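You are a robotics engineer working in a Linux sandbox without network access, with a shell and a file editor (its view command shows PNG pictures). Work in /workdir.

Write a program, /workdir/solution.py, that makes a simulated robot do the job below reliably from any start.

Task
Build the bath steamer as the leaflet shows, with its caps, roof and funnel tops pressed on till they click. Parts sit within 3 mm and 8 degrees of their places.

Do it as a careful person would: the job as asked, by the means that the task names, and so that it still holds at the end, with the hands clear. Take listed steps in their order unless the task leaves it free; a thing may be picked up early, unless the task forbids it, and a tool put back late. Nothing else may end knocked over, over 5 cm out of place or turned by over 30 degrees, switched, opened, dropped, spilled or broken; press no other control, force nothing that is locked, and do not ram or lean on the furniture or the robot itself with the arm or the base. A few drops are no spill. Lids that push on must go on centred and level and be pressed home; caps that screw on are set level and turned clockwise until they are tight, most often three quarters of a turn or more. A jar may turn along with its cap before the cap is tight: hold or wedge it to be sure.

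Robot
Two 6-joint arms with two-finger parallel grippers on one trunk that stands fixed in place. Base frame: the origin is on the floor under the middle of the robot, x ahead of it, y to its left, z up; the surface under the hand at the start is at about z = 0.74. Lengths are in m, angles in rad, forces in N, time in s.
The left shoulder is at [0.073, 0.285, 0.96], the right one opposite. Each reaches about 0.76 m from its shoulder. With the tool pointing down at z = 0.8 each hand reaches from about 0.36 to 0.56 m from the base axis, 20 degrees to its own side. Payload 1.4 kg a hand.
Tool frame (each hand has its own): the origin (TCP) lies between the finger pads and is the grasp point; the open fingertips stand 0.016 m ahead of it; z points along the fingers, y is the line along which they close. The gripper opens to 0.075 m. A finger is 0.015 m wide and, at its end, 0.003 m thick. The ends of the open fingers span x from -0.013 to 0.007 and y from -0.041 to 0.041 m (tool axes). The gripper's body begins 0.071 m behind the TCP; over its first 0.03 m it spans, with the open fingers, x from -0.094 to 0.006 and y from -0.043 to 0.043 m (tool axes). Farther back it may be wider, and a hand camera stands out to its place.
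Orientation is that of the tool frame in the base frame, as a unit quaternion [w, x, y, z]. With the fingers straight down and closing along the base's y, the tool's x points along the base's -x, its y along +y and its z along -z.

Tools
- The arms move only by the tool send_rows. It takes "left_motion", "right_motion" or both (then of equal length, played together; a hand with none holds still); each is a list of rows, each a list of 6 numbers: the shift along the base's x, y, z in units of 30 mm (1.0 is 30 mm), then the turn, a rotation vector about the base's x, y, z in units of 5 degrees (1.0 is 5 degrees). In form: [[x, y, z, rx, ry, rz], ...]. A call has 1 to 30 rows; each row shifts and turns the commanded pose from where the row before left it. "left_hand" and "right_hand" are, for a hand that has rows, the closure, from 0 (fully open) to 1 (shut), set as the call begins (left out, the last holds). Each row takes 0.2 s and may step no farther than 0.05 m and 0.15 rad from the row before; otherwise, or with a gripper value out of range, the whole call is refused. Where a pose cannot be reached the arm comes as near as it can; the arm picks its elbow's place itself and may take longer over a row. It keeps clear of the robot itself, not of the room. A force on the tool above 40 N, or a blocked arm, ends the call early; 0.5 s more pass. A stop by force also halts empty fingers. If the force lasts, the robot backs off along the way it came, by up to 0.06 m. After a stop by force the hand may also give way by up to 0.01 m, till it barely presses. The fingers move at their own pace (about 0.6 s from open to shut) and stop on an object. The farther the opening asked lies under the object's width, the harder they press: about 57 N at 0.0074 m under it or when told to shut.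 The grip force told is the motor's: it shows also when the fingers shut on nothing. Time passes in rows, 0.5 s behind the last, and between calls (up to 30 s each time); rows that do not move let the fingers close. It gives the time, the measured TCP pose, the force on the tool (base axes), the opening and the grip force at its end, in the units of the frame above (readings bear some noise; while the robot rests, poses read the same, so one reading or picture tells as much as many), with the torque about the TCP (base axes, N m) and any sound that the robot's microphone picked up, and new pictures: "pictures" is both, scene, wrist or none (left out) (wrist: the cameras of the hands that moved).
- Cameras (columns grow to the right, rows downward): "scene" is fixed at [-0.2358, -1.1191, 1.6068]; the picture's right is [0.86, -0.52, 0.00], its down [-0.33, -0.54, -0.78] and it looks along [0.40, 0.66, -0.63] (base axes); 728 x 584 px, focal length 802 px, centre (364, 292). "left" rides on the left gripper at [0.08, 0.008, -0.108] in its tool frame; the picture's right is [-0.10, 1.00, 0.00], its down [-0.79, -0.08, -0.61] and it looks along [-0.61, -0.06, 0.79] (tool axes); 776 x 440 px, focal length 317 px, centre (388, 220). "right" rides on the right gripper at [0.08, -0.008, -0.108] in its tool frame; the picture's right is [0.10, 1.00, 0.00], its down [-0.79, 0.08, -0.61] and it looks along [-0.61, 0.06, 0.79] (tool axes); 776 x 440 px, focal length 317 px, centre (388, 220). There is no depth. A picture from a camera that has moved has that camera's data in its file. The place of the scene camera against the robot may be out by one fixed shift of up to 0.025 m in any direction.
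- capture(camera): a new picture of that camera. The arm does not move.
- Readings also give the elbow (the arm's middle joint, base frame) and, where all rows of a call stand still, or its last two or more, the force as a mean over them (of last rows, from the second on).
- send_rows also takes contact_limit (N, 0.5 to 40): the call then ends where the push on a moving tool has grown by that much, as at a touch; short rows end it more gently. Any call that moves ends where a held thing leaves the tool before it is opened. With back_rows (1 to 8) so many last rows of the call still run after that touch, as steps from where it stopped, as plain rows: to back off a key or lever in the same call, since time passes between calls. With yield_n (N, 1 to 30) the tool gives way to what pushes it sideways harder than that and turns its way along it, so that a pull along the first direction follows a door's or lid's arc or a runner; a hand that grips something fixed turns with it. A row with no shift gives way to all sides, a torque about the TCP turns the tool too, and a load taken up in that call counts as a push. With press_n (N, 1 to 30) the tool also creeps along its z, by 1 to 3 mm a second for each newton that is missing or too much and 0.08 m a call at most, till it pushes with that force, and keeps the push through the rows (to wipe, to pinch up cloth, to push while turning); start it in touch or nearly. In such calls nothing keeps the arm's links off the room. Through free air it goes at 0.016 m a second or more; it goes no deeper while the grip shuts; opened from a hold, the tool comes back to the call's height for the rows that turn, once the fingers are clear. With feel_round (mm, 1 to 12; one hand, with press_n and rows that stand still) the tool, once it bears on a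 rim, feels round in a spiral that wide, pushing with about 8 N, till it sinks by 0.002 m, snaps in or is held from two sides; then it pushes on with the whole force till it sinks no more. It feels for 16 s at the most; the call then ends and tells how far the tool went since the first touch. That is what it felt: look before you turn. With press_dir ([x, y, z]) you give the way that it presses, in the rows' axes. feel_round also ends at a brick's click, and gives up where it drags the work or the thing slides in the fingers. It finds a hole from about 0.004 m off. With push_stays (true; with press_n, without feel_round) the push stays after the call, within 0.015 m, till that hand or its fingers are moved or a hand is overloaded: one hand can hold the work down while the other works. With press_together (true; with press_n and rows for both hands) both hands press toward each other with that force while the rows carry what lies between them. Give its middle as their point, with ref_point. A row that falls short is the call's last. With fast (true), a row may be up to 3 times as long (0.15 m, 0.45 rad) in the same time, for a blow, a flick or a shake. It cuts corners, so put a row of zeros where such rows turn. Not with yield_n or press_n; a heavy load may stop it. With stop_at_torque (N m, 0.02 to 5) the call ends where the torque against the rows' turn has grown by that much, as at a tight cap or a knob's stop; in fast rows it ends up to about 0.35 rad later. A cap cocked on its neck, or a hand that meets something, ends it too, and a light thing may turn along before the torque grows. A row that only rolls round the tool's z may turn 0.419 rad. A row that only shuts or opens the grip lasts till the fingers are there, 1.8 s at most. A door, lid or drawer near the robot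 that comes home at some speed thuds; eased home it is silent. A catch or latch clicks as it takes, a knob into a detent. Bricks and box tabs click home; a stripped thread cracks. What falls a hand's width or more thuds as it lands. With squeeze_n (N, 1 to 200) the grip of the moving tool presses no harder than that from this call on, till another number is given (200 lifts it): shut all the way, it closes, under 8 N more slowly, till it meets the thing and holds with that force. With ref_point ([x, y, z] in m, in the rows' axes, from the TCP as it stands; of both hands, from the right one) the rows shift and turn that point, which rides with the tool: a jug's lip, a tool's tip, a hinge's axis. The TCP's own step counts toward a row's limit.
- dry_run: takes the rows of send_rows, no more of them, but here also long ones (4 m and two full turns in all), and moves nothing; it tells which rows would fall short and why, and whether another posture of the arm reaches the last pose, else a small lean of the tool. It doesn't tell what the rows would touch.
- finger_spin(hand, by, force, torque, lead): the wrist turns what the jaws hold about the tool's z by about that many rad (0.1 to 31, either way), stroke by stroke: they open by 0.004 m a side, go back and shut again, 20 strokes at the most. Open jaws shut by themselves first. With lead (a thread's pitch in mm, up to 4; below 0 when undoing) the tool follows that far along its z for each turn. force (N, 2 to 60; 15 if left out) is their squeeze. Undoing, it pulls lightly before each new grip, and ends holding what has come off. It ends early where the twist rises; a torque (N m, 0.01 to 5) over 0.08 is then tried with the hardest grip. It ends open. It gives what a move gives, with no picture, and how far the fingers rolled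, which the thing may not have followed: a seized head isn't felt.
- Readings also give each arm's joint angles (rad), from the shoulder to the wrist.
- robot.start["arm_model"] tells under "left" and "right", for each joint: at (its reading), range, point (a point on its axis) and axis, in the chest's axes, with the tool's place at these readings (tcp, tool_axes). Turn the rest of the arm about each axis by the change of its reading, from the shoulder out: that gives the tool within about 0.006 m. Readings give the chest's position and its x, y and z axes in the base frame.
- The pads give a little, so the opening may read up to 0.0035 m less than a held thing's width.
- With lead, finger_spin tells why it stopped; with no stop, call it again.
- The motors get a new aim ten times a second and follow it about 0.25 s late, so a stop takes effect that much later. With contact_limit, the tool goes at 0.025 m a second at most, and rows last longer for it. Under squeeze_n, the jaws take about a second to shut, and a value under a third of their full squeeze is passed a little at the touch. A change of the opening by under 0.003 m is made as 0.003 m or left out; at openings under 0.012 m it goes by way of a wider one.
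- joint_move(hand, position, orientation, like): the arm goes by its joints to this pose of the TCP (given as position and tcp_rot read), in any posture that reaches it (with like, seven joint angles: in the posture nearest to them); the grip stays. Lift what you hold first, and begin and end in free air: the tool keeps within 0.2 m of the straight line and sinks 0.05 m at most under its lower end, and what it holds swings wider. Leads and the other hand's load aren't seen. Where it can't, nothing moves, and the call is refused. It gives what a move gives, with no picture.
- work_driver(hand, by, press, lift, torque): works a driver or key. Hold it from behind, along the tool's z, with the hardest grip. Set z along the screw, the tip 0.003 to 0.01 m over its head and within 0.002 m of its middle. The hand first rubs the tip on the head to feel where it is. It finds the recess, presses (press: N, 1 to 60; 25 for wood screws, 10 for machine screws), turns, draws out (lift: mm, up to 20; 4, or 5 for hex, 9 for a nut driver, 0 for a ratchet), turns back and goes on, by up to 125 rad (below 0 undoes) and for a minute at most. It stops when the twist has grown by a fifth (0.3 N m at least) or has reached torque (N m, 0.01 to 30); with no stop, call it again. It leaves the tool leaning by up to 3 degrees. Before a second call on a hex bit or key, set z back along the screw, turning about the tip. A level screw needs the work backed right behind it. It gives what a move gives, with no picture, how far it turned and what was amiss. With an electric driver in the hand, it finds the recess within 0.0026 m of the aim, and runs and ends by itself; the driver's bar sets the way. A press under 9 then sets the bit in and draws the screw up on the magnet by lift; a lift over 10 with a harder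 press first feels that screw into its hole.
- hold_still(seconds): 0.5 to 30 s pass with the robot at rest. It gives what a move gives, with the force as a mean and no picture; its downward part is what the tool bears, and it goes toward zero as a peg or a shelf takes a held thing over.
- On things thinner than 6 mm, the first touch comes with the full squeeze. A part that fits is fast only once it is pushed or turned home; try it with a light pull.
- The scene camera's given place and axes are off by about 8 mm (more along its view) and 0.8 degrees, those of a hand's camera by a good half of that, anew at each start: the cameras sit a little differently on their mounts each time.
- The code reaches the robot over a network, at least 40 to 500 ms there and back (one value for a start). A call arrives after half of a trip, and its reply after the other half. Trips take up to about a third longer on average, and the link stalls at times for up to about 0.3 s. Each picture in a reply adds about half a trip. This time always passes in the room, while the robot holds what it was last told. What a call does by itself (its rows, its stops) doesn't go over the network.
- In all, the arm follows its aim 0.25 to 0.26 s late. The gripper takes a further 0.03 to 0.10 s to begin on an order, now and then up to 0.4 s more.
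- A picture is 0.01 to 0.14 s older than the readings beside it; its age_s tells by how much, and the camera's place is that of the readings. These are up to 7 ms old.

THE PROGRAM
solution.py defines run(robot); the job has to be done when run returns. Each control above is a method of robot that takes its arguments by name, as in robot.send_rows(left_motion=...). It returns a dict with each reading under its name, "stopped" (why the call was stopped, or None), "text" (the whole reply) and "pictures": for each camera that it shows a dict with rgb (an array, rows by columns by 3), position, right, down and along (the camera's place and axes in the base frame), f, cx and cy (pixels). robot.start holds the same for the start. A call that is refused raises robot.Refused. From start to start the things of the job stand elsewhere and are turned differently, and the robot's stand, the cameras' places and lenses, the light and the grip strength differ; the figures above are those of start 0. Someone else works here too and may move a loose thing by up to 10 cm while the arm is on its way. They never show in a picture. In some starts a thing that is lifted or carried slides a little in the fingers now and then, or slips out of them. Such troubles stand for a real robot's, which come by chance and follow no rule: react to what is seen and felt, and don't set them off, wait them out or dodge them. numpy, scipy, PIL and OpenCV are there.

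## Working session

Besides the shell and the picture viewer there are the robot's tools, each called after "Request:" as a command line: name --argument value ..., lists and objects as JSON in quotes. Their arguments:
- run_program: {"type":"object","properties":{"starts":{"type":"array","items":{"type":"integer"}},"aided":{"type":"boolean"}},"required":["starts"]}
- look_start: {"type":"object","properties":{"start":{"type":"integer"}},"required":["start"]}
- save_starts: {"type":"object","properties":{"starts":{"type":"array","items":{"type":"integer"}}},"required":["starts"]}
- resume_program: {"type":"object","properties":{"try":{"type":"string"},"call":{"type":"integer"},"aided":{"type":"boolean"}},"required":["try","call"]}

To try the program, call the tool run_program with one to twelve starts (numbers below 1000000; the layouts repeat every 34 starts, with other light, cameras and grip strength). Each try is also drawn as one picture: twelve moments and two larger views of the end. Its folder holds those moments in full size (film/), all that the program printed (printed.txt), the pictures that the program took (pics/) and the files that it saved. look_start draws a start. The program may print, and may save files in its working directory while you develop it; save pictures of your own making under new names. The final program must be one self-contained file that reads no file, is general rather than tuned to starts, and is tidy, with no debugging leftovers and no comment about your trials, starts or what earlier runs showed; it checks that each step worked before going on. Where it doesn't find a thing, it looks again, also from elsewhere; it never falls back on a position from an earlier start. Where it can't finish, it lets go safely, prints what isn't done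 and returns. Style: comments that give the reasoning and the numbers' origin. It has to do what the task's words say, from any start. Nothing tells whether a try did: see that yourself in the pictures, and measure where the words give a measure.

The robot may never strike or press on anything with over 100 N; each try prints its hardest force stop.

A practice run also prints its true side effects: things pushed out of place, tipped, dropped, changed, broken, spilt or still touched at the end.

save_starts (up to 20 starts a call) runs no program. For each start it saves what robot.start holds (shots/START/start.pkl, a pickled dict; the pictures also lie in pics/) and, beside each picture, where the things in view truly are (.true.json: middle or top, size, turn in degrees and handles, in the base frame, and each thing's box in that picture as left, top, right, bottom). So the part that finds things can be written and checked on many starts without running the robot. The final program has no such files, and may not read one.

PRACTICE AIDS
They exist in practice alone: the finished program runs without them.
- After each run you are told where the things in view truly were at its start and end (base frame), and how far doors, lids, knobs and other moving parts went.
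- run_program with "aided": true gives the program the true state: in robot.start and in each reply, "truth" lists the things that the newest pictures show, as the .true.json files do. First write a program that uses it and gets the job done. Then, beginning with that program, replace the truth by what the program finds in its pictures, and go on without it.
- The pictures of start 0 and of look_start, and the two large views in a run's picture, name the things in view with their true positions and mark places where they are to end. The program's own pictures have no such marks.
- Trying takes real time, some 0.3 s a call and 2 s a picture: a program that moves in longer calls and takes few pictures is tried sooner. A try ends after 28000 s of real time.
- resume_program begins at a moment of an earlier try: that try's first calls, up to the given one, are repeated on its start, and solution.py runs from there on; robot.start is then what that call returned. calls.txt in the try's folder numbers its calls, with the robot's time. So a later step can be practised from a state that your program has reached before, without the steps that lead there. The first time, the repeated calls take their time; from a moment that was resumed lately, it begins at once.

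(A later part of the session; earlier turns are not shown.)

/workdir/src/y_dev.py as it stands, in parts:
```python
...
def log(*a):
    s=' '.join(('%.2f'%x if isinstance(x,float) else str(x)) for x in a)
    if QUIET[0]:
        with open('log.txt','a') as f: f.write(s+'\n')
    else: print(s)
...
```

```bash
cd /workdir; cat > lg.sh <<'E'
for d in "$@"; do echo "== $d"; grep -v -E "^  (h|p|at|width|hold|sits|look|!.*snap) |deck votes|snap" $d/log.txt | cut -c1-210; done
E
chmod +x lg.sh; ./lg.sh runs/013_start{1,0,2}
```

```text
== runs/013_start1
found hull 0.83 [400.8 -40.1 740. ] 1.00
found roof 0.72 [ 259.2 -312.8  740. ] 1.00
found mast 0.66 [ 501.6 -437.6  740. ] 1.00
found sailor 0.75 [277.5  -9.6 740. ] 1.00
found red ring 0.76 [ 453.8 -257.2  740. ] 1.00
found blue ring 0.95 [ 485.3 -204.   740. ] 1.00
found white ring 0.89 [ 244.  -222.9  740. ] 1.00
found funnel top 0.86 [ 512.2 -285.2  740. ] 1.00
found cap 0.85 [280.2  76.5 740. ] 1.00
found funnel top 0.77 [ 580.5 -360.6  740. ] 1.00
found captain 0.71 [ 357.9 -277.3  740. ] 1.00
found lifebuoy 0.69 [ 508.6 -377.7  740. ] 1.00
shifted roof [ 5.7 15.7 -6.5  0.7 -0.8 -4.7]
shifted captain [ 0.4 12.2 -3.1  0.5 -0.2  1.2]
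shifted red ring [-0.3  9.6 -2.6  0.4  0.4 -0.7]
shifted blue ring [-0.5  7.3 -1.7  0.3  0.3  6.7]
shifted white ring [ 4.2 10.8 -2.2  0.1 -0.4  1.7]
found deck 0.73 [282.5 311.3 740. ] 1.00
found saloon 0.77 [458.9 308.9 740. ] 1.00
found wheel 0.74 [211.6  66.3 765.8] 1.00
found wheelhouse 0.79 [298.  158.9 740. ] 1.00
found red ring 0.77 [ 300.1 -165.8  740. ] 1.00
found blue ring 0.74 [227.2 -50.7 740. ] 1.00
shifted hull [  3.3   7.7 -20.7   1.8   1.6   0.6]
found cap 0.73 [494.4 231.  740. ] 1.00
shifted roof [ -0.8 -10.4  -0.1   0.    0.    0.7]
shifted captain [ 1.9 -8.6 -0.   0.   0.  -1.4]
shifted red ring [ 3.2 -8.1 -0.   0.   0.  -0.7]
shifted blue ring [ 3.2 -6.7 -0.1  0.   0.   0.5]
shifted white ring [-1.3 -5.6 -0.1  0.   0.   0.3]
shifted red ring [ 0.1 -4.1 -0.1  0.   0.  -0.1]
found white ring 0.78 [ 500.4 -104.4  740. ] 1.00
missing []
wheel left 1.46 True call 19 [6, 6]
cap left 0.30 True call 37 [8, 8]
cap left 0.50 True call 61 [15, 15]
lost cap
TROUBLE 63 the cap isn't where it was
found cap 0.75 [567.5 226.7 751.5] -1.00
cap None inf False call 64 
CLEAR None inf
FETCH inf
TROUBLE 64 neither arm can bring the cap to its place
cap None inf False call 65 
CLEAR None inf
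FETCH inf
TROUBLE 65 neither arm can bring the cap to its place
cap None inf False call 66 
CLEAR None inf
FETCH inf
TROUBLE 66 neither arm can bring the cap to its place
cap None inf False call 67 
CLEAR None inf
FETCH inf
TROUBLE 67 neither arm can bring the cap to its place
cap None inf False call 68 
CLEAR None inf
FETCH inf
TROUBLE 68 neither arm can bring the cap to its place
  ! 69 n: row 2 (row 2: joint 4 at its end (1 is at the shoulder); short by 0.006 m and 0.0 rad)
cap None inf False call 69 
CLEAR None inf
FETCH inf
TROUBLE 69 neither arm can bring the cap to its place
cap None inf False call 70 
CLEAR None inf
FETCH inf
TROUBLE 70 neither arm can bring the cap to its place
cap None inf False call 71 
CLEAR None inf
FETCH inf
TROUBLE 71 neither arm can bring the cap to its place
cap None inf False call 72 
CLEAR None inf
FETCH inf
TROUBLE 72 neither arm can bring the cap to its place
real 297.58 cpu 74.80 calls 74
== runs/013_start0
found hull 0.86 [ 387.7 -188.6  740. ] 1.00
found wheel 0.73 [302.2  50.5 765.8] 1.00
found roof 0.66 [ 259.8 -130.9  740. ] 1.00
found wheelhouse 0.74 [ 263.9 -217.5  740. ] 1.00
found mast 0.69 [ 344.3 -511.2  740. ] 1.00
found sailor 0.75 [ 485.7 -289.2  740. ] 1.00
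found blue ring 0.90 [ 268.8 -403.4  740. ] 1.00
found white ring 0.77 [ 286.3 -498.3  740. ] 1.00
found funnel top 0.77 [ 211.1 -461.1  740. ] 1.00
found blue ring 0.92 [ 570.2 -239.1  740. ] 1.00
found funnel top 0.79 [ 407.8 -521.9  740. ] 1.00
found red ring 0.79 [ 485.  -447.7  740. ] 1.00
found deck 0.86 [294.8 200.7 740. ] 1.00
found cap 0.88 [402.7 227.4 740. ] 1.00
found red ring 0.81 [ 204.7 -298.5  740. ] 1.00
found white ring 0.73 [464.9 -70.1 740. ] 1.00
found cap 0.91 [ 565.2 -137.2  740. ] 1.00
found lifebuoy 0.70 [ 473.  -368.1  740. ] 1.00
found saloon 0.72 [501.1  58.8 740. ] 1.00
found captain 0.62 [ 181.8 -564.   740. ] 1.00
missing []
wheel left 1.46 True call 19 [5, 6]
poor route -100.00
cap left 0.29 True call 39 [8, 8]
poor route -100.00
cap right 0.65 True call 60 [15, 15]
saloon right 1.47 True call 81 [22, 22]
poor route -100.00
shifted hull [-7.2 -5.8 -0.6 -0.4  0.9  0.6]
shifted deck [-6.2 -5.  -0.7 -0.1  0.1 -0.4]
shifted roof [-5.3 -3.6  0.1 -0.   0.1  0.1]
shifted deck [ 5.   5.4  2.5  0.3  0.  -1.5]
shifted roof [6.  2.8 0.2 0.2 0.  0.2]
  JAM 99
TROUBLE 100 the hull isn't where it was
shifted hull [ 5.   3.9  0.3 -0.  -0.1 -0.6]
saloon right 0.95 True call 109 [22, 22]
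deck right 3.21 True call 129 [-16, -16]
poor route -2.01
poor route -2.01
poor route -2.01
red ring right 1.04 True call 147 [8, 8]
lost red ring
TROUBLE 150 the red ring isn't where it was
found red ring 0.68 [ 421.9 -393.8  740. ] 1.00
red ring right 1.04 True call 151 [8, 8]
blue ring right 1.03 True call 169 [8, 8]
white ring right 1.06 True call 190 [8, 8]
white ring right 1.05 True call 211 [8, 8]
blue ring right 1.07 True call 236 [8, 8]
red ring right 1.39 True call 259 [-8, -8]
funnel top right 0.36 True call 281 [8, 8]
shifted mast [-1.   1.5  1.6 -0.   0.5  0.5]
funnel top right 0.41 True call 306 [8, 8]
wheelhouse right 0.10 True call 327 [8, 8]
roof right 0.44 True call 348 [8, 8]
mast right 0.63 True call 373 [8, 8]
lost hull
TROUBLE 382 the hull isn't where it was
found hull 0.70 [ 355.1 -212.4  740. ] 1.00
mast right 0.63 True call 394 [8, 8]
poor route -100.00
  ! 395 an: row 20 (row 20: joint 4 at its end (1 is at the shoulder); short by 0.012 m and 0.052 rad)
TROUBLE 395 the right arm stopped: out of reach
mast right 0.64 True call 396 [8, 8]
poor route -100.00
poor route -100.00
lifebuoy right 2.56 True call 418 [8, 8]
TROUBLE 425 the right hand doesn't get to its aim
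lifebuoy right 2.56 True call 426 [8, 8]
TROUBLE 433 the right hand doesn't get to its aim
lifebuoy right 2.56 True call 434 [8, 8]
TROUBLE 441 the right hand doesn't get to its aim
lifebuoy right 2.56 True call 442 [8, 8]
lost lifebuoy
TROUBLE 444 the lifebuoy isn't where it was
found lifebuoy 0.58 [ 480.5 -400.3  740. ] 1.00
lifebuoy right 2.56 True call 455 [8, 8]
lost lifebuoy
TROUBLE 458 the lifebuoy isn't where it was
TROUBLE 494 the lifebuoy can't be found
found lifebuoy 0.57 [ 479.9 -400.5  740. ] 1.00
lifebuoy right 2.56 True call 496 [8, 8]
lost lifebuoy
TROUBLE 499 the lifebuoy isn't where it was
found lifebuoy 0.56 [ 480.3 -399.9  740. ] 1.00
real 1533.32 cpu 151.35 calls 511
== runs/013_start2
found hull 0.83 [ 413.7 -123.1  740. ] 1.00
found wheel 0.71 [ 510.8 -178.7  765.8] 1.00
found roof 0.73 [287.2 -24.  740. ] 1.00
found mast 0.77 [ 271.3 -149.1  740. ] 1.00
found sailor 0.68 [ 420.9 -372.8  740. ] 1.00
found captain 0.67 [ 514.5 -305.8  740. ] 1.00
found lifebuoy 0.69 [ 331.3 -406.6  740. ] 1.00
found red ring 0.85 [ 416.3 -583.8  740. ] 1.00
found blue ring 0.88 [ 568.4 -361.8  740. ] 1.00
found white ring 0.74 [ 291.  -303.5  740. ] 1.00
found funnel top 0.85 [ 383.7 -419.8  740. ] 1.00
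found white ring 0.76 [ 596.6 -288.5  740. ] 1.00
found funnel top 0.87 [ 529.4 -457.7  740. ] 1.00
found deck 0.84 [308.6 154.4 740. ] 1.00
found saloon 0.82 [525.2 118.9 740. ] 1.00
found wheelhouse 0.81 [501.3 -63.1 740. ] 1.00
found blue ring 0.95 [ 263.9 -544.7  740. ] 1.00
found red ring 0.81 [ 671.4 -514.9  740. ] 1.00
found cap 0.73 [464.8 220.5 740. ] 1.00
found cap 0.77 [717.9 135.2 740. ] 1.00
missing []
wheel right 1.57 True call 19 [7, 6]
cap left 2.15 False call 39 [8, 8]
cap right 0.63 True call 56 [15, 15]
poor route -100.00
  ! 59 an: row 5 (row 5: joint 4 at its end (1 is at the shoulder); short by 0.009 m and 0.035 rad)
TROUBLE 59 the right arm stopped: out of reach
cap right 0.61 True call 60 [15, 15]
poor route -100.00
cap left 6.20 False call 82 [45, 45]
shifted blue ring [ 0.6 -2.3  0.6 -0.  -0.1  0.2]
shifted white ring [ 1.1 -1.6  0.4 -0.1 -0.1 -0. ]
shifted captain [ 0.6 -3.1  0.6 -0.  -0.1  0.3]
lost hull
found hull 0.82 [ 399.7 -123.2  740. ] 1.00
cap right 0.29 True call 100 [8, 8]
lost cap
TROUBLE 102 the cap isn't where it was
found cap 0.80 [ 483.7 -239.7  740. ] 1.00
cap right 0.29 True call 105 [8, 8]
saloon left 1.81 True call 127 [28, 28]
deck right 1.50 True call 149 [22, 22]
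red ring right 1.03 True call 171 [8, 8]
blue ring right 1.05 True call 193 [8, 8]
poor route -100.00
white ring right 1.06 True call 213 [8, 8]
  ! 220 {'stopped': 'stopped in row 5 (right hand): the held thing left the tool; the commanded pose is now the measured one', 'stopped in row 5 (right hand)': 'the held thing left the tool; the commanded pose 
TROUBLE 220 the white ring slipped out of the fingers
found white ring 0.85 [ 285.9 -309.4  740. ] 1.00
white ring right 1.07 True call 221 [8, 8]
white ring right 1.28 True call 239 [15, 15]
blue ring right 1.13 True call 258 [8, 8]
red ring right 4.00 True call 281 [40, 40]
funnel top right 0.34 True call 301 [8, 8]
funnel top right 0.33 True call 323 [8, 8]
wheelhouse right 0.10 True call 343 [8, 8]
shifted funnel top [ 0.7  2.4  0.6 -0.3  0.2 -0. ]
poor route -100.00
  ! 350 an: row 25 (row 25: joint 4 at its end (1 is at the shoulder); short by 0.002 m and 0.105 rad)
  ! 351 an: row 3 (row 3: joint 4 at its end (1 is at the shoulder); short by 0.003 m and 0.122 rad)
roof right 0.44 True call 364 [8, 8]
  ! 374 {'stopped': 'stopped in row 8 (right hand): the held thing left the tool; the commanded pose is now the measured one', 'heard': 'thud', 'stopped in row 8 (right hand)': 'the held thing left the tool; th
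TROUBLE 374 the roof slipped out of the fingers
found roof 0.66 [267.5 -24.9 740. ] 1.00
roof right 0.44 True call 375 [8, 8]
mast right 0.63 True call 398 [8, 8]
shifted funnel top [-2.   0.4  0.  -0.1 -0.2 -0.1]
lost hull
TROUBLE 408 the hull isn't where it was
found hull 0.69 [ 388.9 -111.4  740. ] 1.00
mast right 0.63 True call 427 [8, 8]
poor route -100.00
  ! 429 an: row 9 (row 9: joint 4 at its end (1 is at the shoulder); short by 0.012 m and 0.052 rad)
TROUBLE 429 the right arm stopped: out of reach
mast right 0.83 True call 430 [0, 0]
poor route -100.00
lifebuoy right 2.56 True call 450 [8, 8]
poor route -100.00
sailor right 1.05 True call 471 [-8, -8]
captain right 0.63 True call 490 [8, 8]
shifted funnel top [-0.9  2.1  0.4 -0.4 -0.3  0.4]
real 1404.75 cpu 126.93 calls 512
```

```bash
cd /workdir && ./lg.sh runs/013_start3
```

```text
== runs/013_start3
found wheelhouse 0.84 [294.4 -88.1 740. ] 1.00
found mast 0.76 [ 363.5 -271.   740. ] 1.00
found sailor 0.69 [ 345.2 -535.7  740. ] 1.00
found lifebuoy 0.68 [ 308.6 -291.   740. ] 1.00
found red ring 0.83 [ 422.  -631.7  740. ] 1.00
found blue ring 0.91 [ 480.5 -456.8  740. ] 1.00
found funnel top 0.88 [ 320.2 -492.6  740. ] 1.00
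found cap 0.90 [368.2 -69.5 740. ] 1.00
found funnel top 0.89 [ 603.6 -394.9  740. ] 1.00
found deck 0.82 [360.2 153.8 740. ] 1.00
found wheel 0.70 [495.7  47.8 765.8] 1.00
found blue ring 0.90 [ 397.6 -197.1  740. ] 1.00
found captain 0.67 [ 409.2 -441.   740. ] 1.00
found red ring 0.80 [ 546.5 -552.9  740. ] 1.00
found hull 0.91 [ 504.8 -221.   740. ] 1.00
found white ring 0.72 [ 487.  -622.6  740. ] 1.00
found saloon 0.76 [646.5  94.5 740. ] 1.00
found roof 0.69 [ 606.7 -119.3  740. ] 1.00
found cap 0.90 [541.6 212.1 740. ] 1.00
found white ring 0.62 [ 322.7 -637.2  740. ] 1.00
missing []
wheel right 1.93 True call 19 [25, 12]
poor route -100.00
cap right 0.92 True call 39 [22, 22]
poor route -100.00
lost cap
TROUBLE 42 the cap isn't where it was
found cap 0.74 [ 411.2 -154.1  740. ] 1.00
cap right 0.92 True call 44 [22, 22]
shifted saloon [ 2.  -0.   1.3  0.2 -0.2 -0.2]
cap left 1.45 True call 67 [28, 28]
poor route -100.00
  ! 76 n: row 6 (row 6: joint 4 at its end (1 is at the shoulder); short by 0.007 m and 0.0 rad)
TROUBLE 76 the left arm stopped: out of reach
  ! 82 {'stopped': 'stopped in row 1 (left hand): the force on the tool passed its limit at 41 N (the readings are from after the stop); the commanded pose is now the measured one', 'stops so far': '1, the hard
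TROUBLE 82 the left arm stopped: stopped in row 1 (left hand): the force on the tool passed its limit at 41 N (the readings are from after the stop); the commanded pose is now the measured one
  ! 83 {'stops so far': '1, the hardest at 41 N'}
poor route -100.00
  ! 84 n: row 22 (row 22: joint 4, 6 at its end (1 is at the shoulder); short by 0.018 m and 0.122 rad)
  ! 84 {'stops so far': '1, the hardest at 41 N'}
TROUBLE 84 the left arm stopped: out of reach
  ! 85 {'stops so far': '1, the hardest at 41 N'}
  ! 86 {'stops so far': '1, the hardest at 41 N'}
  ! 87 {'stops so far': '1, the hardest at 41 N'}
  ! 88 {'stops so far': '1, the hardest at 41 N'}
  ! 89 {'stops so far': '1, the hardest at 41 N'}
  ! 90 {'stops so far': '1, the hardest at 41 N'}
  ! 91 {'stops so far': '1, the hardest at 41 N'}
  ! 92 {'stops so far': '1, the hardest at 41 N'}
  ! 93 {'stops so far': '1, the hardest at 41 N'}
  ! 94 {'stops so far': '1, the hardest at 41 N'}
  ! 95 {'stops so far': '1, the hardest at 41 N'}
cap left 1.51 True call 95 [28, 28]
  ! 96 {'stops so far': '1, the hardest at 41 N'}
  ! 97 {'stops so far': '1, the hardest at 41 N'}
  ! 98 {'stops so far': '1, the hardest at 41 N'}
  ! 99 {'stops so far': '1, the hardest at 41 N'}
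  ! 100 {'stops so far': '1, the hardest at 41 N'}
  ! 101 {'stops so far': '1, the hardest at 41 N'}
  ! 102 {'stops so far': '1, the hardest at 41 N'}
TROUBLE 102 the left hand doesn't get to its aim
  ! 103 {'stops so far': '1, the hardest at 41 N'}
cap left 1.51 True call 103 [28, 28]
  ! 104 {'stops so far': '1, the hardest at 41 N'}
  ! 105 {'stops so far': '1, the hardest at 41 N'}
  ! 106 {'stops so far': '1, the hardest at 41 N'}
  ! 107 {'stops so far': '1, the hardest at 41 N'}
  ! 108 {'stops so far': '1, the hardest at 41 N'}
  ! 109 {'stops so far': '1, the hardest at 41 N'}
  ! 110 {'stops so far': '1, the hardest at 41 N'}
  ! 111 {'stops so far': '1, the hardest at 41 N'}
TROUBLE 111 the left hand doesn't get to its aim
  ! 112 {'stops so far': '1, the hardest at 41 N'}
cap left 1.51 True call 112 [28, 28]
  ! 113 {'stops so far': '1, the hardest at 41 N'}
  ! 114 {'stops so far': '1, the hardest at 41 N'}
  ! 115 {'stops so far': '1, the hardest at 41 N'}
  ! 116 {'stops so far': '1, the hardest at 41 N'}
  ! 117 {'stops so far': '1, the hardest at 41 N'}
  ! 118 {'stops so far': '1, the hardest at 41 N'}
  ! 119 {'stopped': 'stopped in row 1 (left hand): the force on the tool passed its limit at 44 N (the readings are from after the stop); the commanded pose is now the measured one', 'stops so far': '2, the har
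TROUBLE 119 the left arm stopped: stopped in row 1 (left hand): the force on the tool passed its limit at 44 N (the readings are from after the stop); the commanded pose is now the measured one
  ! 120 {'stops so far': '2, the hardest at 44 N'}
cap left 1.51 True call 120 [28, 28]
  ! 121 {'stops so far': '2, the hardest at 44 N'}
  ! 122 {'stops so far': '2, the hardest at 44 N'}
  ! 123 {'stops so far': '2, the hardest at 44 N'}
  ! 124 {'stops so far': '2, the hardest at 44 N'}
  ! 125 {'stops so far': '2, the hardest at 44 N'}
  ! 126 {'stops so far': '2, the hardest at 44 N'}
  ! 127 {'stops so far': '2, the hardest at 44 N'}
  ! 128 {'stops so far': '2, the hardest at 44 N'}
  ! 129 {'stops so far': '2, the hardest at 44 N'}
  ! 130 {'stops so far': '2, the hardest at 44 N'}
  ! 131 {'stops so far': '2, the hardest at 44 N'}
  ! 132 {'stops so far': '2, the hardest at 44 N'}
  ! 133 {'stops so far': '2, the hardest at 44 N'}
  ! 134 {'stops so far': '2, the hardest at 44 N'}
  ! 135 {'stops so far': '2, the hardest at 44 N'}
  ! 136 {'stops so far': '2, the hardest at 44 N'}
  ! 137 {'stops so far': '2, the hardest at 44 N'}
  ! 138 {'stops so far': '2, the hardest at 44 N'}
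  ! 139 {'stops so far': '2, the hardest at 44 N'}
  ! 140 {'stops so far': '2, the hardest at 44 N'}
  ! 141 {'stops so far': '2, the hardest at 44 N'}
  ! 142 {'stops so far': '2, the hardest at 44 N'}
  ! 143 {'stops so far': '2, the hardest at 44 N'}
  ! 145 {'stops so far': '2, the hardest at 44 N'}
  ! 146 {'stops so far': '2, the hardest at 44 N'}
  ! 147 {'stops so far': '2, the hardest at 44 N'}
saloon left 4.27 False call 147 [28, 28]
  ! 148 {'stops so far': '2, the hardest at 44 N'}
  ! 149 {'stops so far': '2, the hardest at 44 N'}
  ! 150 {'stops so far': '2, the hardest at 44 N'}
  ! 151 {'stops so far': '2, the hardest at 44 N'}
  ! 152 {'stops so far': '2, the hardest at 44 N'}
  ! 153 {'stops so far': '2, the hardest at 44 N'}
  ! 154 {'stops so far': '2, the hardest at 44 N'}
TROUBLE 154 the left hand doesn't get to its aim
  ! 155 {'stops so far': '2, the hardest at 44 N'}
shifted saloon [ 3.3  0.9  0.7 -0.  -0.   0.2]
saloon left 5.67 False call 155 [22, 22]
  ! 156 {'stops so far': '2, the hardest at 44 N'}
shifted saloon [-1.6 -2.   0.4 -0.1 -0.2 -0.2]
poor route -100.00
  ! 157 {'stopped': 'stopped in row 10 (left hand): the force on the tool passed its limit at 40 N (the readings are from after the stop); the commanded pose is now the measured one', 'stops so far': '3, the ha
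TROUBLE 157 the left arm stopped: stopped in row 10 (left hand): the force on the tool passed its limit at 40 N (the readings are from after the stop); the commanded pose is now the measured one
  ! 158 {'stops so far': '3, the hardest at 44 N'}
shifted saloon [11.8 -4.2  3.7 -0.1 -0.4  0.2]
shifted wheel [11.5 -5.2  1.4  0.   0.1  0.1]
shifted roof [11.2 -4.8  0.6  0.   0.   0.4]
shifted cap [11.2 -4.   0.5 -0.1  0.   0.6]
saloon left 5.34 False call 158 [40, 40]
  ! 159 {'stops so far': '3, the hardest at 44 N'}
  ! 160 {'stops so far': '3, the hardest at 44 N'}
shifted saloon [-11.4   7.1  -0.6  -0.   -0.2   0.3]
  ! 161 {'stops so far': '3, the hardest at 44 N'}
  ! 162 {'stops so far': '3, the hardest at 44 N'}
  ! 163 {'stops so far': '3, the hardest at 44 N'}
  ! 164 {'stops so far': '3, the hardest at 44 N'}
  ! 165 {'stops so far': '3, the hardest at 44 N'}
  ! 166 {'stops so far': '3, the hardest at 44 N'}
shifted wheel [-11.3   4.8  -0.1   0.2  -0.2   0.4]
  ! 167 {'stops so far': '3, the hardest at 44 N'}
  ! 168 {'stops so far': '3, the hardest at 44 N'}
  ! 169 {'stops so far': '3, the hardest at 44 N'}
  ! 170 {'stops so far': '3, the hardest at 44 N'}
  ! 171 {'stops so far': '3, the hardest at 44 N'}
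  ! 172 {'stops so far': '3, the hardest at 44 N'}
  ! 173 {'stops so far': '3, the hardest at 44 N'}
  ! 174 {'stops so far': '3, the hardest at 44 N'}
saloon right 1.10 True call 174 [22, 22]
  ! 175 {'stops so far': '3, the hardest at 44 N'}
  ! 176 {'stops so far': '3, the hardest at 44 N'}
shifted roof [-11.2   4.6  -0.4   0.1   0.   -0.1]
shifted cap [-11.7   4.3  -0.3   0.    0.    0. ]
  ! 177 {'stops so far': '3, the hardest at 44 N'}
  ! 178 {'stops so far': '3, the hardest at 44 N'}
  ! 179 {'stops so far': '3, the hardest at 44 N'}
  ! 180 {'stops so far': '3, the hardest at 44 N'}
  ! 181 {'stops so far': '3, the hardest at 44 N'}
  ! 182 {'stops so far': '3, the hardest at 44 N'}
  ! 183 {'stops so far': '3, the hardest at 44 N'}
  ! 184 {'stops so far': '3, the hardest at 44 N'}
  ! 185 {'stops so far': '3, the hardest at 44 N'}
  ! 186 {'stops so far': '3, the hardest at 44 N'}
  ! 187 {'stops so far': '3, the hardest at 44 N'}
  ! 188 {'stops so far': '3, the hardest at 44 N'}
  ! 189 {'stops so far': '3, the hardest at 44 N'}
  ! 190 {'stops so far': '3, the hardest at 44 N'}
  ! 191 {'stops so far': '3, the hardest at 44 N'}
  ! 192 {'stops so far': '3, the hardest at 44 N'}
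  ! 193 {'stops so far': '3, the hardest at 44 N'}
  ! 194 {'stops so far': '3, the hardest at 44 N'}
  ! 195 {'stops so far': '3, the hardest at 44 N'}
  ! 196 {'stops so far': '3, the hardest at 44 N'}
deck right 1.03 True call 196 [15, 15]
  ! 197 {'stops so far': '3, the hardest at 44 N'}
  ! 198 {'stops so far': '3, the hardest at 44 N'}
  ! 199 {'stops so far': '3, the hardest at 44 N'}
  ! 200 {'stops so far': '3, the hardest at 44 N'}
  ! 201 {'stops so far': '3, the hardest at 44 N'}
  ! 202 {'stops so far': '3, the hardest at 44 N'}
  ! 203 {'stops so far': '3, the hardest at 44 N'}
  ! 204 {'stops so far': '3, the hardest at 44 N'}
  ! 205 {'stops so far': '3, the hardest at 44 N'}
  ! 206 {'stops so far': '3, the hardest at 44 N'}
  ! 207 {'stops so far': '3, the hardest at 44 N'}
  ! 208 {'stops so far': '3, the hardest at 44 N'}
  ! 209 {'stops so far': '3, the hardest at 44 N'}
  ! 210 {'stops so far': '3, the hardest at 44 N'}
  ! 211 {'stops so far': '3, the hardest at 44 N'}
  ! 212 {'stops so far': '3, the hardest at 44 N'}
  ! 213 {'stops so far': '3, the hardest at 44 N'}
  ! 214 {'stops so far': '3, the hardest at 44 N'}
  ! 215 {'stops so far': '3, the hardest at 44 N'}
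  ! 216 {'stops so far': '3, the hardest at 44 N'}
red ring right 1.27 True call 216 [15, 15]
  ! 217 {'stops so far': '3, the hardest at 44 N'}
  ! 218 {'stops so far': '3, the hardest at 44 N'}
  ! 219 {'stops so far': '3, the hardest at 44 N'}
  ! 220 {'stops so far': '3, the hardest at 44 N'}
  ! 221 {'stops so far': '3, the hardest at 44 N'}
  ! 222 {'stops so far': '3, the hardest at 44 N'}
  ! 223 {'stops so far': '3, the hardest at 44 N'}
  ! 224 {'stops so far': '3, the hardest at 44 N'}
poor route -100.00
  ! 225 an: row 6 (row 6: joint 4 at its end (1 is at the shoulder); short by 0.017 m and 0.0 rad)
  ! 225 {'stops so far': '3, the hardest at 44 N'}
TROUBLE 225 the right arm stopped: out of reach
  ! 226 an: row 1 (row 1: joint 4 at its end (1 is at the shoulder); short by 0.006 m and 0.0 rad)
  ! 226 {'stops so far': '3, the hardest at 44 N'}
poor route -100.00
  ! 227 an: row 8 (row 8: joint 4 at its end (1 is at the shoulder); short by 0.012 m and 0.017 rad)
  ! 227 {'stops so far': '3, the hardest at 44 N'}
TROUBLE 227 the right arm stopped: out of reach
  ! 228 an: row 1 (row 1: joint 4 at its end (1 is at the shoulder); short by 0.005 m and 0.0 rad)
  ! 228 {'stops so far': '3, the hardest at 44 N'}
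  ! 229 {'stops so far': '3, the hardest at 44 N'}
  ! 230 {'stops so far': '3, the hardest at 44 N'}
  ! 231 {'stops so far': '3, the hardest at 44 N'}
  ! 232 {'stops so far': '3, the hardest at 44 N'}
  ! 233 {'stops so far': '3, the hardest at 44 N'}
  ! 234 {'stops so far': '3, the hardest at 44 N'}
  ! 235 {'stops so far': '3, the hardest at 44 N'}
  ! 236 {'stops so far': '3, the hardest at 44 N'}
red ring right 1.30 True call 236 [15, 15]
  ! 237 {'stops so far': '3, the hardest at 44 N'}
  ! 238 {'stops so far': '3, the hardest at 44 N'}
  ! 239 {'stops so far': '3, the hardest at 44 N'}
  ! 240 {'stops so far': '3, the hardest at 44 N'}
  ! 241 {'stops so far': '3, the hardest at 44 N'}
  ! 242 {'stops so far': '3, the hardest at 44 N'}
  ! 243 {'stops so far': '3, the hardest at 44 N'}
  ! 244 {'stops so far': '3, the hardest at 44 N'}
  ! 245 {'stops so far': '3, the hardest at 44 N'}
  ! 246 {'stops so far': '3, the hardest at 44 N'}
  ! 247 {'stops so far': '3, the hardest at 44 N'}
  ! 248 {'stops so far': '3, the hardest at 44 N'}
  ! 249 {'stops so far': '3, the hardest at 44 N'}
  ! 250 {'stops so far': '3, the hardest at 44 N'}
  ! 251 {'stops so far': '3, the hardest at 44 N'}
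  ! 252 {'stops so far': '3, the hardest at 44 N'}
  ! 253 {'stops so far': '3, the hardest at 44 N'}
  ! 254 {'stops so far': '3, the hardest at 44 N'}
  ! 255 {'stops so far': '3, the hardest at 44 N'}
  ! 256 {'stops so far': '3, the hardest at 44 N'}
  ! 257 {'stops so far': '3, the hardest at 44 N'}
  ! 258 {'stops so far': '3, the hardest at 44 N'}
  ! 259 {'stops so far': '3, the hardest at 44 N'}
  ! 260 {'stops so far': '3, the hardest at 44 N'}
blue ring right 1.07 True call 260 [8, 8]
  ! 261 {'stops so far': '3, the hardest at 44 N'}
  ! 262 {'stops so far': '3, the hardest at 44 N'}
  ! 263 {'stops so far': '3, the hardest at 44 N'}
  ! 264 {'stops so far': '3, the hardest at 44 N'}
  ! 265 {'stops so far': '3, the hardest at 44 N'}
  ! 266 {'stops so far': '3, the hardest at 44 N'}
  ! 267 {'stops so far': '3, the hardest at 44 N'}
  ! 268 {'stops so far': '3, the hardest at 44 N'}
  ! 269 {'stops so far': '3, the hardest at 44 N'}
  ! 270 {'stops so far': '3, the hardest at 44 N'}
  ! 271 {'stops so far': '3, the hardest at 44 N'}
  ! 272 {'stops so far': '3, the hardest at 44 N'}
  ! 273 {'stops so far': '3, the hardest at 44 N'}
  ! 274 {'stops so far': '3, the hardest at 44 N'}
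  ! 275 {'stops so far': '3, the hardest at 44 N'}
  ! 276 {'stops so far': '3, the hardest at 44 N'}
  ! 277 {'stops so far': '3, the hardest at 44 N'}
  ! 278 {'stops so far': '3, the hardest at 44 N'}
  ! 279 {'stops so far': '3, the hardest at 44 N'}
  ! 280 {'stops so far': '3, the hardest at 44 N'}
  ! 281 {'stops so far': '3, the hardest at 44 N'}
  ! 282 {'stops so far': '3, the hardest at 44 N'}
  ! 283 {'stops so far': '3, the hardest at 44 N'}
  ! 284 {'stops so far': '3, the hardest at 44 N'}
white ring right 1.34 True call 284 [15, 15]
  ! 285 {'stops so far': '3, the hardest at 44 N'}
  ! 286 {'stops so far': '3, the hardest at 44 N'}
  ! 287 {'stops so far': '3, the hardest at 44 N'}
  ! 288 {'stops so far': '3, the hardest at 44 N'}
  ! 289 {'stops so far': '3, the hardest at 44 N'}
  ! 290 {'stops so far': '3, the hardest at 44 N'}
  ! 291 {'stops so far': '3, the hardest at 44 N'}
< truncated lines 286-384 >
...dest at 44 N'}
  ! 387 {'stops so far': '3, the hardest at 44 N'}
  ! 388 {'stops so far': '3, the hardest at 44 N'}
  ! 389 {'stops so far': '3, the hardest at 44 N'}
  ! 390 {'stops so far': '3, the hardest at 44 N'}
  ! 391 {'stops so far': '3, the hardest at 44 N'}
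  ! 392 {'stops so far': '3, the hardest at 44 N'}
  ! 393 {'stops so far': '3, the hardest at 44 N'}
  ! 394 {'stops so far': '3, the hardest at 44 N'}
  ! 395 {'stops so far': '3, the hardest at 44 N'}
  ! 396 {'stops so far': '3, the hardest at 44 N'}
  ! 397 {'stops so far': '3, the hardest at 44 N'}
  ! 398 {'stops so far': '3, the hardest at 44 N'}
  ! 399 {'stops so far': '3, the hardest at 44 N'}
  ! 401 {'stops so far': '3, the hardest at 44 N'}
  ! 402 {'stops so far': '3, the hardest at 44 N'}
  ! 403 {'stops so far': '3, the hardest at 44 N'}
funnel top right 1.07 True call 403 [22, 22]
poor route -100.00
  ! 404 {'stops so far': '3, the hardest at 44 N'}
  ! 405 {'stops so far': '3, the hardest at 44 N'}
  ! 406 {'stops so far': '3, the hardest at 44 N'}
  ! 407 {'stops so far': '3, the hardest at 44 N'}
  ! 408 {'stops so far': '3, the hardest at 44 N'}
  ! 409 {'stops so far': '3, the hardest at 44 N'}
  ! 410 {'stops so far': '3, the hardest at 44 N'}
  ! 411 {'stops so far': '3, the hardest at 44 N'}
  ! 412 {'stops so far': '3, the hardest at 44 N'}
poor route -100.00
  ! 413 {'stops so far': '3, the hardest at 44 N'}
  ! 414 {'stops so far': '3, the hardest at 44 N'}
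  ! 415 {'stops so far': '3, the hardest at 44 N'}
  ! 416 {'stops so far': '3, the hardest at 44 N'}
  ! 417 {'stops so far': '3, the hardest at 44 N'}
  ! 418 {'stops so far': '3, the hardest at 44 N'}
  ! 419 {'stops so far': '3, the hardest at 44 N'}
  ! 420 {'stops so far': '3, the hardest at 44 N'}
  ! 421 {'stops so far': '3, the hardest at 44 N'}
  ! 422 {'stops so far': '3, the hardest at 44 N'}
  ! 423 {'stops so far': '3, the hardest at 44 N'}
  ! 424 {'stops so far': '3, the hardest at 44 N'}
  ! 425 {'stops so far': '3, the hardest at 44 N'}
  ! 427 {'stops so far': '3, the hardest at 44 N'}
  ! 428 {'stops so far': '3, the hardest at 44 N'}
  ! 429 {'stops so far': '3, the hardest at 44 N'}
wheelhouse right 0.10 True call 429 [8, 8]
  ! 430 {'stops so far': '3, the hardest at 44 N'}
  ! 431 {'stops so far': '3, the hardest at 44 N'}
  ! 432 {'stops so far': '3, the hardest at 44 N'}
  ! 433 {'stops so far': '3, the hardest at 44 N'}
  ! 434 {'stops so far': '3, the hardest at 44 N'}
  ! 435 {'stops so far': '3, the hardest at 44 N'}
  ! 436 {'stops so far': '3, the hardest at 44 N'}
  ! 437 {'stops so far': '3, the hardest at 44 N'}
  ! 438 {'stops so far': '3, the hardest at 44 N'}
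  ! 439 {'stops so far': '3, the hardest at 44 N'}
  ! 440 {'stops so far': '3, the hardest at 44 N'}
  ! 441 {'stops so far': '3, the hardest at 44 N'}
  ! 442 {'stops so far': '3, the hardest at 44 N'}
  ! 443 {'stops so far': '3, the hardest at 44 N'}
  ! 444 {'stops so far': '3, the hardest at 44 N'}
  ! 445 {'stops so far': '3, the hardest at 44 N'}
  ! 446 {'stops so far': '3, the hardest at 44 N'}
  ! 447 {'stops so far': '3, the hardest at 44 N'}
  ! 448 {'stops so far': '3, the hardest at 44 N'}
  ! 449 {'stops so far': '3, the hardest at 44 N'}
  ! 450 {'stops so far': '3, the hardest at 44 N'}
  ! 451 {'stops so far': '3, the hardest at 44 N'}
roof right 3.20 True call 451 [28, 28]
  ! 452 {'stops so far': '3, the hardest at 44 N'}
  ! 453 {'stops so far': '3, the hardest at 44 N'}
  ! 454 {'stops so far': '3, the hardest at 44 N'}
  ! 455 {'stops so far': '3, the hardest at 44 N'}
  ! 456 {'stops so far': '3, the hardest at 44 N'}
  ! 457 {'stops so far': '3, the hardest at 44 N'}
  ! 458 {'stops so far': '3, the hardest at 44 N'}
  ! 459 {'stops so far': '3, the hardest at 44 N'}
  ! 460 {'stops so far': '3, the hardest at 44 N'}
  ! 461 {'stops so far': '3, the hardest at 44 N'}
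  ! 462 {'stops so far': '3, the hardest at 44 N'}
  ! 463 {'stops so far': '3, the hardest at 44 N'}
  ! 464 {'stops so far': '3, the hardest at 44 N'}
  ! 465 {'stops so far': '3, the hardest at 44 N'}
  ! 466 {'stops so far': '3, the hardest at 44 N'}
  ! 467 {'stops so far': '3, the hardest at 44 N'}
  ! 468 {'stops so far': '3, the hardest at 44 N'}
  ! 469 {'stops so far': '3, the hardest at 44 N'}
  ! 470 {'stops so far': '3, the hardest at 44 N'}
  ! 471 {'stops so far': '3, the hardest at 44 N'}
  ! 472 {'stops so far': '3, the hardest at 44 N'}
  ! 473 {'stops so far': '3, the hardest at 44 N'}
  ! 474 {'stops so far': '3, the hardest at 44 N'}
  ! 476 {'stops so far': '3, the hardest at 44 N'}
  ! 477 {'stops so far': '3, the hardest at 44 N'}
  ! 478 {'stops so far': '3, the hardest at 44 N'}
mast right 0.63 True call 478 [8, 8]
  ! 479 {'stops so far': '3, the hardest at 44 N'}
  ! 480 {'stops so far': '3, the hardest at 44 N'}
  ! 481 {'stops so far': '3, the hardest at 44 N'}
  ! 482 {'stops so far': '3, the hardest at 44 N'}
  ! 483 {'stops so far': '3, the hardest at 44 N'}
  ! 484 {'stops so far': '3, the hardest at 44 N'}
  ! 485 {'stops so far': '3, the hardest at 44 N'}
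  ! 486 {'stops so far': '3, the hardest at 44 N'}
  ! 487 {'stops so far': '3, the hardest at 44 N'}
  ! 488 {'stops so far': '3, the hardest at 44 N'}
lost hull
TROUBLE 488 the hull isn't where it was
  ! 489 {'stops so far': '3, the hardest at 44 N'}
  ! 490 {'stops so far': '3, the hardest at 44 N'}
  ! 491 {'stops so far': '3, the hardest at 44 N'}
  ! 492 {'stops so far': '3, the hardest at 44 N'}
  ! 493 {'stops so far': '3, the hardest at 44 N'}
  ! 494 {'stops so far': '3, the hardest at 44 N'}
  ! 495 {'stops so far': '3, the hardest at 44 N'}
  ! 496 {'stops so far': '3, the hardest at 44 N'}
  ! 497 {'stops so far': '3, the hardest at 44 N'}
  ! 498 {'stops so far': '3, the hardest at 44 N'}
  ! 499 {'stops so far': '3, the hardest at 44 N'}
  ! 500 {'stops so far': '3, the hardest at 44 N'}
  ! 501 {'stops so far': '3, the hardest at 44 N'}
  ! 502 {'stops so far': '3, the hardest at 44 N'}
  ! 503 {'stops so far': '3, the hardest at 44 N'}
  ! 504 {'stops so far': '3, the hardest at 44 N'}
  ! 505 {'stops so far': '3, the hardest at 44 N'}
  ! 506 {'stops so far': '3, the hardest at 44 N'}
  ! 507 {'stops so far': '3, the hardest at 44 N'}
  ! 508 {'stops so far': '3, the hardest at 44 N'}
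  ! 509 {'stops so far': '3, the hardest at 44 N'}
  ! 510 {'stops so far': '3, the hardest at 44 N'}
  ! 511 {'stops so far': '3, the hardest at 44 N'}
  ! 512 {'stops so far': '3, the hardest at 44 N'}
  ! 513 {'stops so far': '3, the hardest at 44 N'}
  ! 514 {'stops so far': '3, the hardest at 44 N'}
  ! 515 {'stops so far': '3, the hardest at 44 N'}
  ! 516 {'stops so far': '3, the hardest at 44 N'}
  ! 517 {'stops so far': '3, the hardest at 44 N'}
  ! 518 {'stops so far': '3, the hardest at 44 N'}
  ! 519 {'stops so far': '3, the hardest at 44 N'}
  ! 520 {'stops so far': '3, the hardest at 44 N'}
  ! 521 {'stops so far': '3, the hardest at 44 N'}
  ! 522 {'stops so far': '3, the hardest at 44 N'}
  ! 523 {'stops so far': '3, the hardest at 44 N'}
  ! 524 {'stops so far': '3, the hardest at 44 N'}
  ! 525 {'stops so far': '3, the hardest at 44 N'}
  ! 526 {'stops so far': '3, the hardest at 44 N'}
  ! 527 {'stops so far': '3, the hardest at 44 N'}
  ! 528 {'stops so far': '3, the hardest at 44 N'}
  ! 529 {'stops so far': '3, the hardest at 44 N'}
  ! 530 {'stops so far': '3, the hardest at 44 N'}
  ! 531 {'stops so far': '3, the hardest at 44 N'}
  ! 532 {'stops so far': '3, the hardest at 44 N'}
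  ! 533 {'stops so far': '3, the hardest at 44 N'}
TROUBLE 533 the hull can't be found
  ! 534 {'stops so far': '3, the hardest at 44 N'}
  ! 535 {'stops so far': '3, the hardest at 44 N'}
  ! 536 {'stops so far': '3, the hardest at 44 N'}
  ! 537 {'stops so far': '3, the hardest at 44 N'}
  ! 538 {'stops so far': '3, the hardest at 44 N'}
  ! 539 {'stops so far': '3, the hardest at 44 N'}
  ! 540 {'stops so far': '3, the hardest at 44 N'}
  ! 541 {'stops so far': '3, the hardest at 44 N'}
  ! 542 {'stops so far': '3, the hardest at 44 N'}
  ! 543 {'stops so far': '3, the hardest at 44 N'}
  ! 544 {'stops so far': '3, the hardest at 44 N'}
  ! 545 {'stops so far': '3, the hardest at 44 N'}
  ! 546 {'stops so far': '3, the hardest at 44 N'}
  ! 547 {'stops so far': '3, the hardest at 44 N'}
  ! 548 {'stops so far': '3, the hardest at 44 N'}
  ! 549 {'stops so far': '3, the hardest at 44 N'}
  ! 550 {'stops so far': '3, the hardest at 44 N'}
  ! 551 {'stops so far': '3, the hardest at 44 N'}
  ! 552 {'stops so far': '3, the hardest at 44 N'}
  ! 553 {'stops so far': '3, the hardest at 44 N'}
  ! 554 {'stops so far': '3, the hardest at 44 N'}
  ! 555 {'stops so far': '3, the hardest at 44 N'}
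  ! 556 {'stops so far': '3, the hardest at 44 N'}
  ! 557 {'stops so far': '3, the hardest at 44 N'}
  ! 558 {'stops so far': '3, the hardest at 44 N'}
  ! 559 {'stops so far': '3, the hardest at 44 N'}
  ! 560 {'stops so far': '3, the hardest at 44 N'}
  ! 561 {'stops so far': '3, the hardest at 44 N'}
  ! 562 {'stops so far': '3, the hardest at 44 N'}
  ! 563 {'stops so far': '3, the hardest at 44 N'}
  ! 564 {'stops so far': '3, the hardest at 44 N'}
  ! 565 {'stops so far': '3, the hardest at 44 N'}
  ! 566 {'stops so far': '3, the hardest at 44 N'}
  ! 567 {'stops so far': '3, the hardest at 44 N'}
  ! 568 {'stops so far': '3, the hardest at 44 N'}
  ! 569 {'stops so far': '3, the hardest at 44 N'}
  ! 570 {'stops so far': '3, the hardest at 44 N'}
TROUBLE 570 the hull can't be found
  ! 571 {'stops so far': '3, the hardest at 44 N'}
  ! 572 {'stops so far': '3, the hardest at 44 N'}
found hull 0.58 [ 490.5 -236.9  740. ] 1.00
mast right 0.63 True call 572 [8, 8]
  ! 573 {'stops so far': '3, the hardest at 44 N'}
poor route -100.00
  ! 574 an: row 6 (row 6: joint 4 at its end (1 is at the shoulder); short by 0.011 m and 0.035 rad)
  ! 574 {'stops so far': '3, the hardest at 44 N'}
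TROUBLE 574 the right arm stopped: out of reach
  ! 575 an: row 1 (row 1: joint 4 at its end (1 is at the shoulder); short by 0.005 m and 0.0 rad)
  ! 575 {'stops so far': '3, the hardest at 44 N'}
mast right 0.64 True call 575 [8, 8]
poor route -100.00
  ! 576 {'stops so far': '3, the hardest at 44 N'}
shifted hull [-0.4  7.1  1.2 -0.2 -0.1 -0.6]
poor route -100.00
  ! 577 {'stops so far': '3, the hardest at 44 N'}
  ! 578 {'stops so far': '3, the hardest at 44 N'}
  ! 579 {'stops so far': '3, the hardest at 44 N'}
  ! 580 {'stops so far': '3, the hardest at 44 N'}
  ! 581 {'stops so far': '3, the hardest at 44 N'}
  ! 582 {'stops so far': '3, the hardest at 44 N'}
  ! 583 {'stops so far': '3, the hardest at 44 N'}
  ! 584 {'stops so far': '3, the hardest at 44 N'}
  ! 585 {'stops so far': '3, the hardest at 44 N'}
  ! 586 {'stops so far': '3, the hardest at 44 N'}
  ! 587 {'stops so far': '3, the hardest at 44 N'}
  ! 588 {'stops so far': '3, the hardest at 44 N'}
  ! 589 {'stops so far': '3, the hardest at 44 N'}
  ! 590 {'stops so far': '3, the hardest at 44 N'}
  ! 591 {'stops so far': '3, the hardest at 44 N'}
  ! 592 {'stops so far': '3, the hardest at 44 N'}
  ! 593 {'stops so far': '3, the hardest at 44 N'}
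  ! 594 {'stops so far': '3, the hardest at 44 N'}
  ! 595 {'stops so far': '3, the hardest at 44 N'}
lifebuoy right 2.76 True call 595 [7, 8]
  ! 596 {'stops so far': '3, the hardest at 44 N'}
  ! 597 {'stops so far': '3, the hardest at 44 N'}
  ! 598 {'stops so far': '3, the hardest at 44 N'}
  ! 599 {'stops so far': '3, the hardest at 44 N'}
  ! 600 {'stops so far': '3, the hardest at 44 N'}
  ! 601 {'stops so far': '3, the hardest at 44 N'}
  ! 602 {'stops so far': '3, the hardest at 44 N'}
  ! 603 {'stops so far': '3, the hardest at 44 N'}
  ! 604 {'stops so far': '3, the hardest at 44 N'}
  ! 605 {'stops so far': '3, the hardest at 44 N'}
  ! 606 {'stops so far': '3, the hardest at 44 N'}
  ! 607 {'stops so far': '3, the hardest at 44 N'}
  ! 608 {'stops so far': '3, the hardest at 44 N'}
  ! 609 {'stops so far': '3, the hardest at 44 N'}
  ! 610 {'stops so far': '3, the hardest at 44 N'}
  ! 611 {'stops so far': '3, the hardest at 44 N'}
  ! 612 {'stops so far': '3, the hardest at 44 N'}
  ! 613 {'stops so far': '3, the hardest at 44 N'}
  ! 614 {'stops so far': '3, the hardest at 44 N'}
  ! 615 {'stops so far': '3, the hardest at 44 N'}
  ! 616 {'stops so far': '3, the hardest at 44 N'}
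  ! 617 {'stops so far': '3, the hardest at 44 N'}
  ! 618 {'stops so far': '3, the hardest at 44 N'}
  ! 619 {'stops so far': '3, the hardest at 44 N'}
sailor right 0.68 True call 619 [8, 8]
  ! 620 {'stops so far': '3, the hardest at 44 N'}
  ! 621 {'stops so far': '3, the hardest at 44 N'}
  ! 622 {'stops so far': '3, the hardest at 44 N'}
  ! 623 {'stops so far': '3, the hardest at 44 N'}
  ! 624 {'stops so far': '3, the hardest at 44 N'}
  ! 625 {'stops so far': '3, the hardest at 44 N'}
  ! 626 {'stops so far': '3, the hardest at 44 N'}
  ! 627 {'stops so far': '3, the hardest at 44 N'}
  ! 628 {'stops so far': '3, the hardest at 44 N'}
  ! 629 {'stops so far': '3, the hardest at 44 N'}
  ! 630 {'stops so far': '3, the hardest at 44 N'}
  ! 631 {'stops so far': '3, the hardest at 44 N'}
  ! 632 {'stops so far': '3, the hardest at 44 N'}
  ! 633 {'stops so far': '3, the hardest at 44 N'}
  ! 634 {'stops so far': '3, the hardest at 44 N'}
  ! 635 {'stops so far': '3, the hardest at 44 N'}
  ! 636 {'stops so far': '3, the hardest at 44 N'}
  ! 637 {'stops so far': '3, the hardest at 44 N'}
  ! 638 {'stops so far': '3, the hardest at 44 N'}
  ! 639 {'stops so far': '3, the hardest at 44 N'}
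  ! 640 {'stops so far': '3, the hardest at 44 N'}
  ! 641 {'stops so far': '3, the hardest at 44 N'}
captain right 2.19 True call 641 [28, 28]
  ! 642 {'stops so far': '3, the hardest at 44 N'}
  ! 643 {'stops so far': '3, the hardest at 44 N'}
  ! 644 {'stops so far': '3, the hardest at 44 N'}
  ! 645 {'stops so far': '3, the hardest at 44 N'}
  ! 646 {'stops so far': '3, the hardest at 44 N'}
  ! 647 {'stops so far': '3, the hardest at 44 N'}
  ! 648 {'stops so far': '3, the hardest at 44 N'}
  ! 649 {'stops so far': '3, the hardest at 44 N'}
  ! 650 {'stops so far': '3, the hardest at 44 N'}
  ! 651 {'stops so far': '3, the hardest at 44 N'}
shifted funnel top [-1.9  0.2 -0.1 -0.1 -0.1 -1. ]
  ! 652 {'stops so far': '3, the hardest at 44 N'}
  ! 653 {'stops so far': '3, the hardest at 44 N'}
  ! 654 {'stops so far': '3, the hardest at 44 N'}
  ! 655 {'stops so far': '3, the hardest at 44 N'}
  ! 656 {'stops so far': '3, the hardest at 44 N'}
  ! 657 {'stops so far': '3, the hardest at 44 N'}
  ! 658 {'stops so far': '3, the hardest at 44 N'}
  ! 659 {'stops so far': '3, the hardest at 44 N'}
  ! 660 {'stops so far': '3, the hardest at 44 N'}
  ! 661 {'stops so far': '3, the hardest at 44 N'}
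  ! 662 {'stops so far': '3, the hardest at 44 N'}
  ! 663 {'stops so far': '3, the hardest at 44 N'}
real 1827.39 cpu 151.03 calls 663
```

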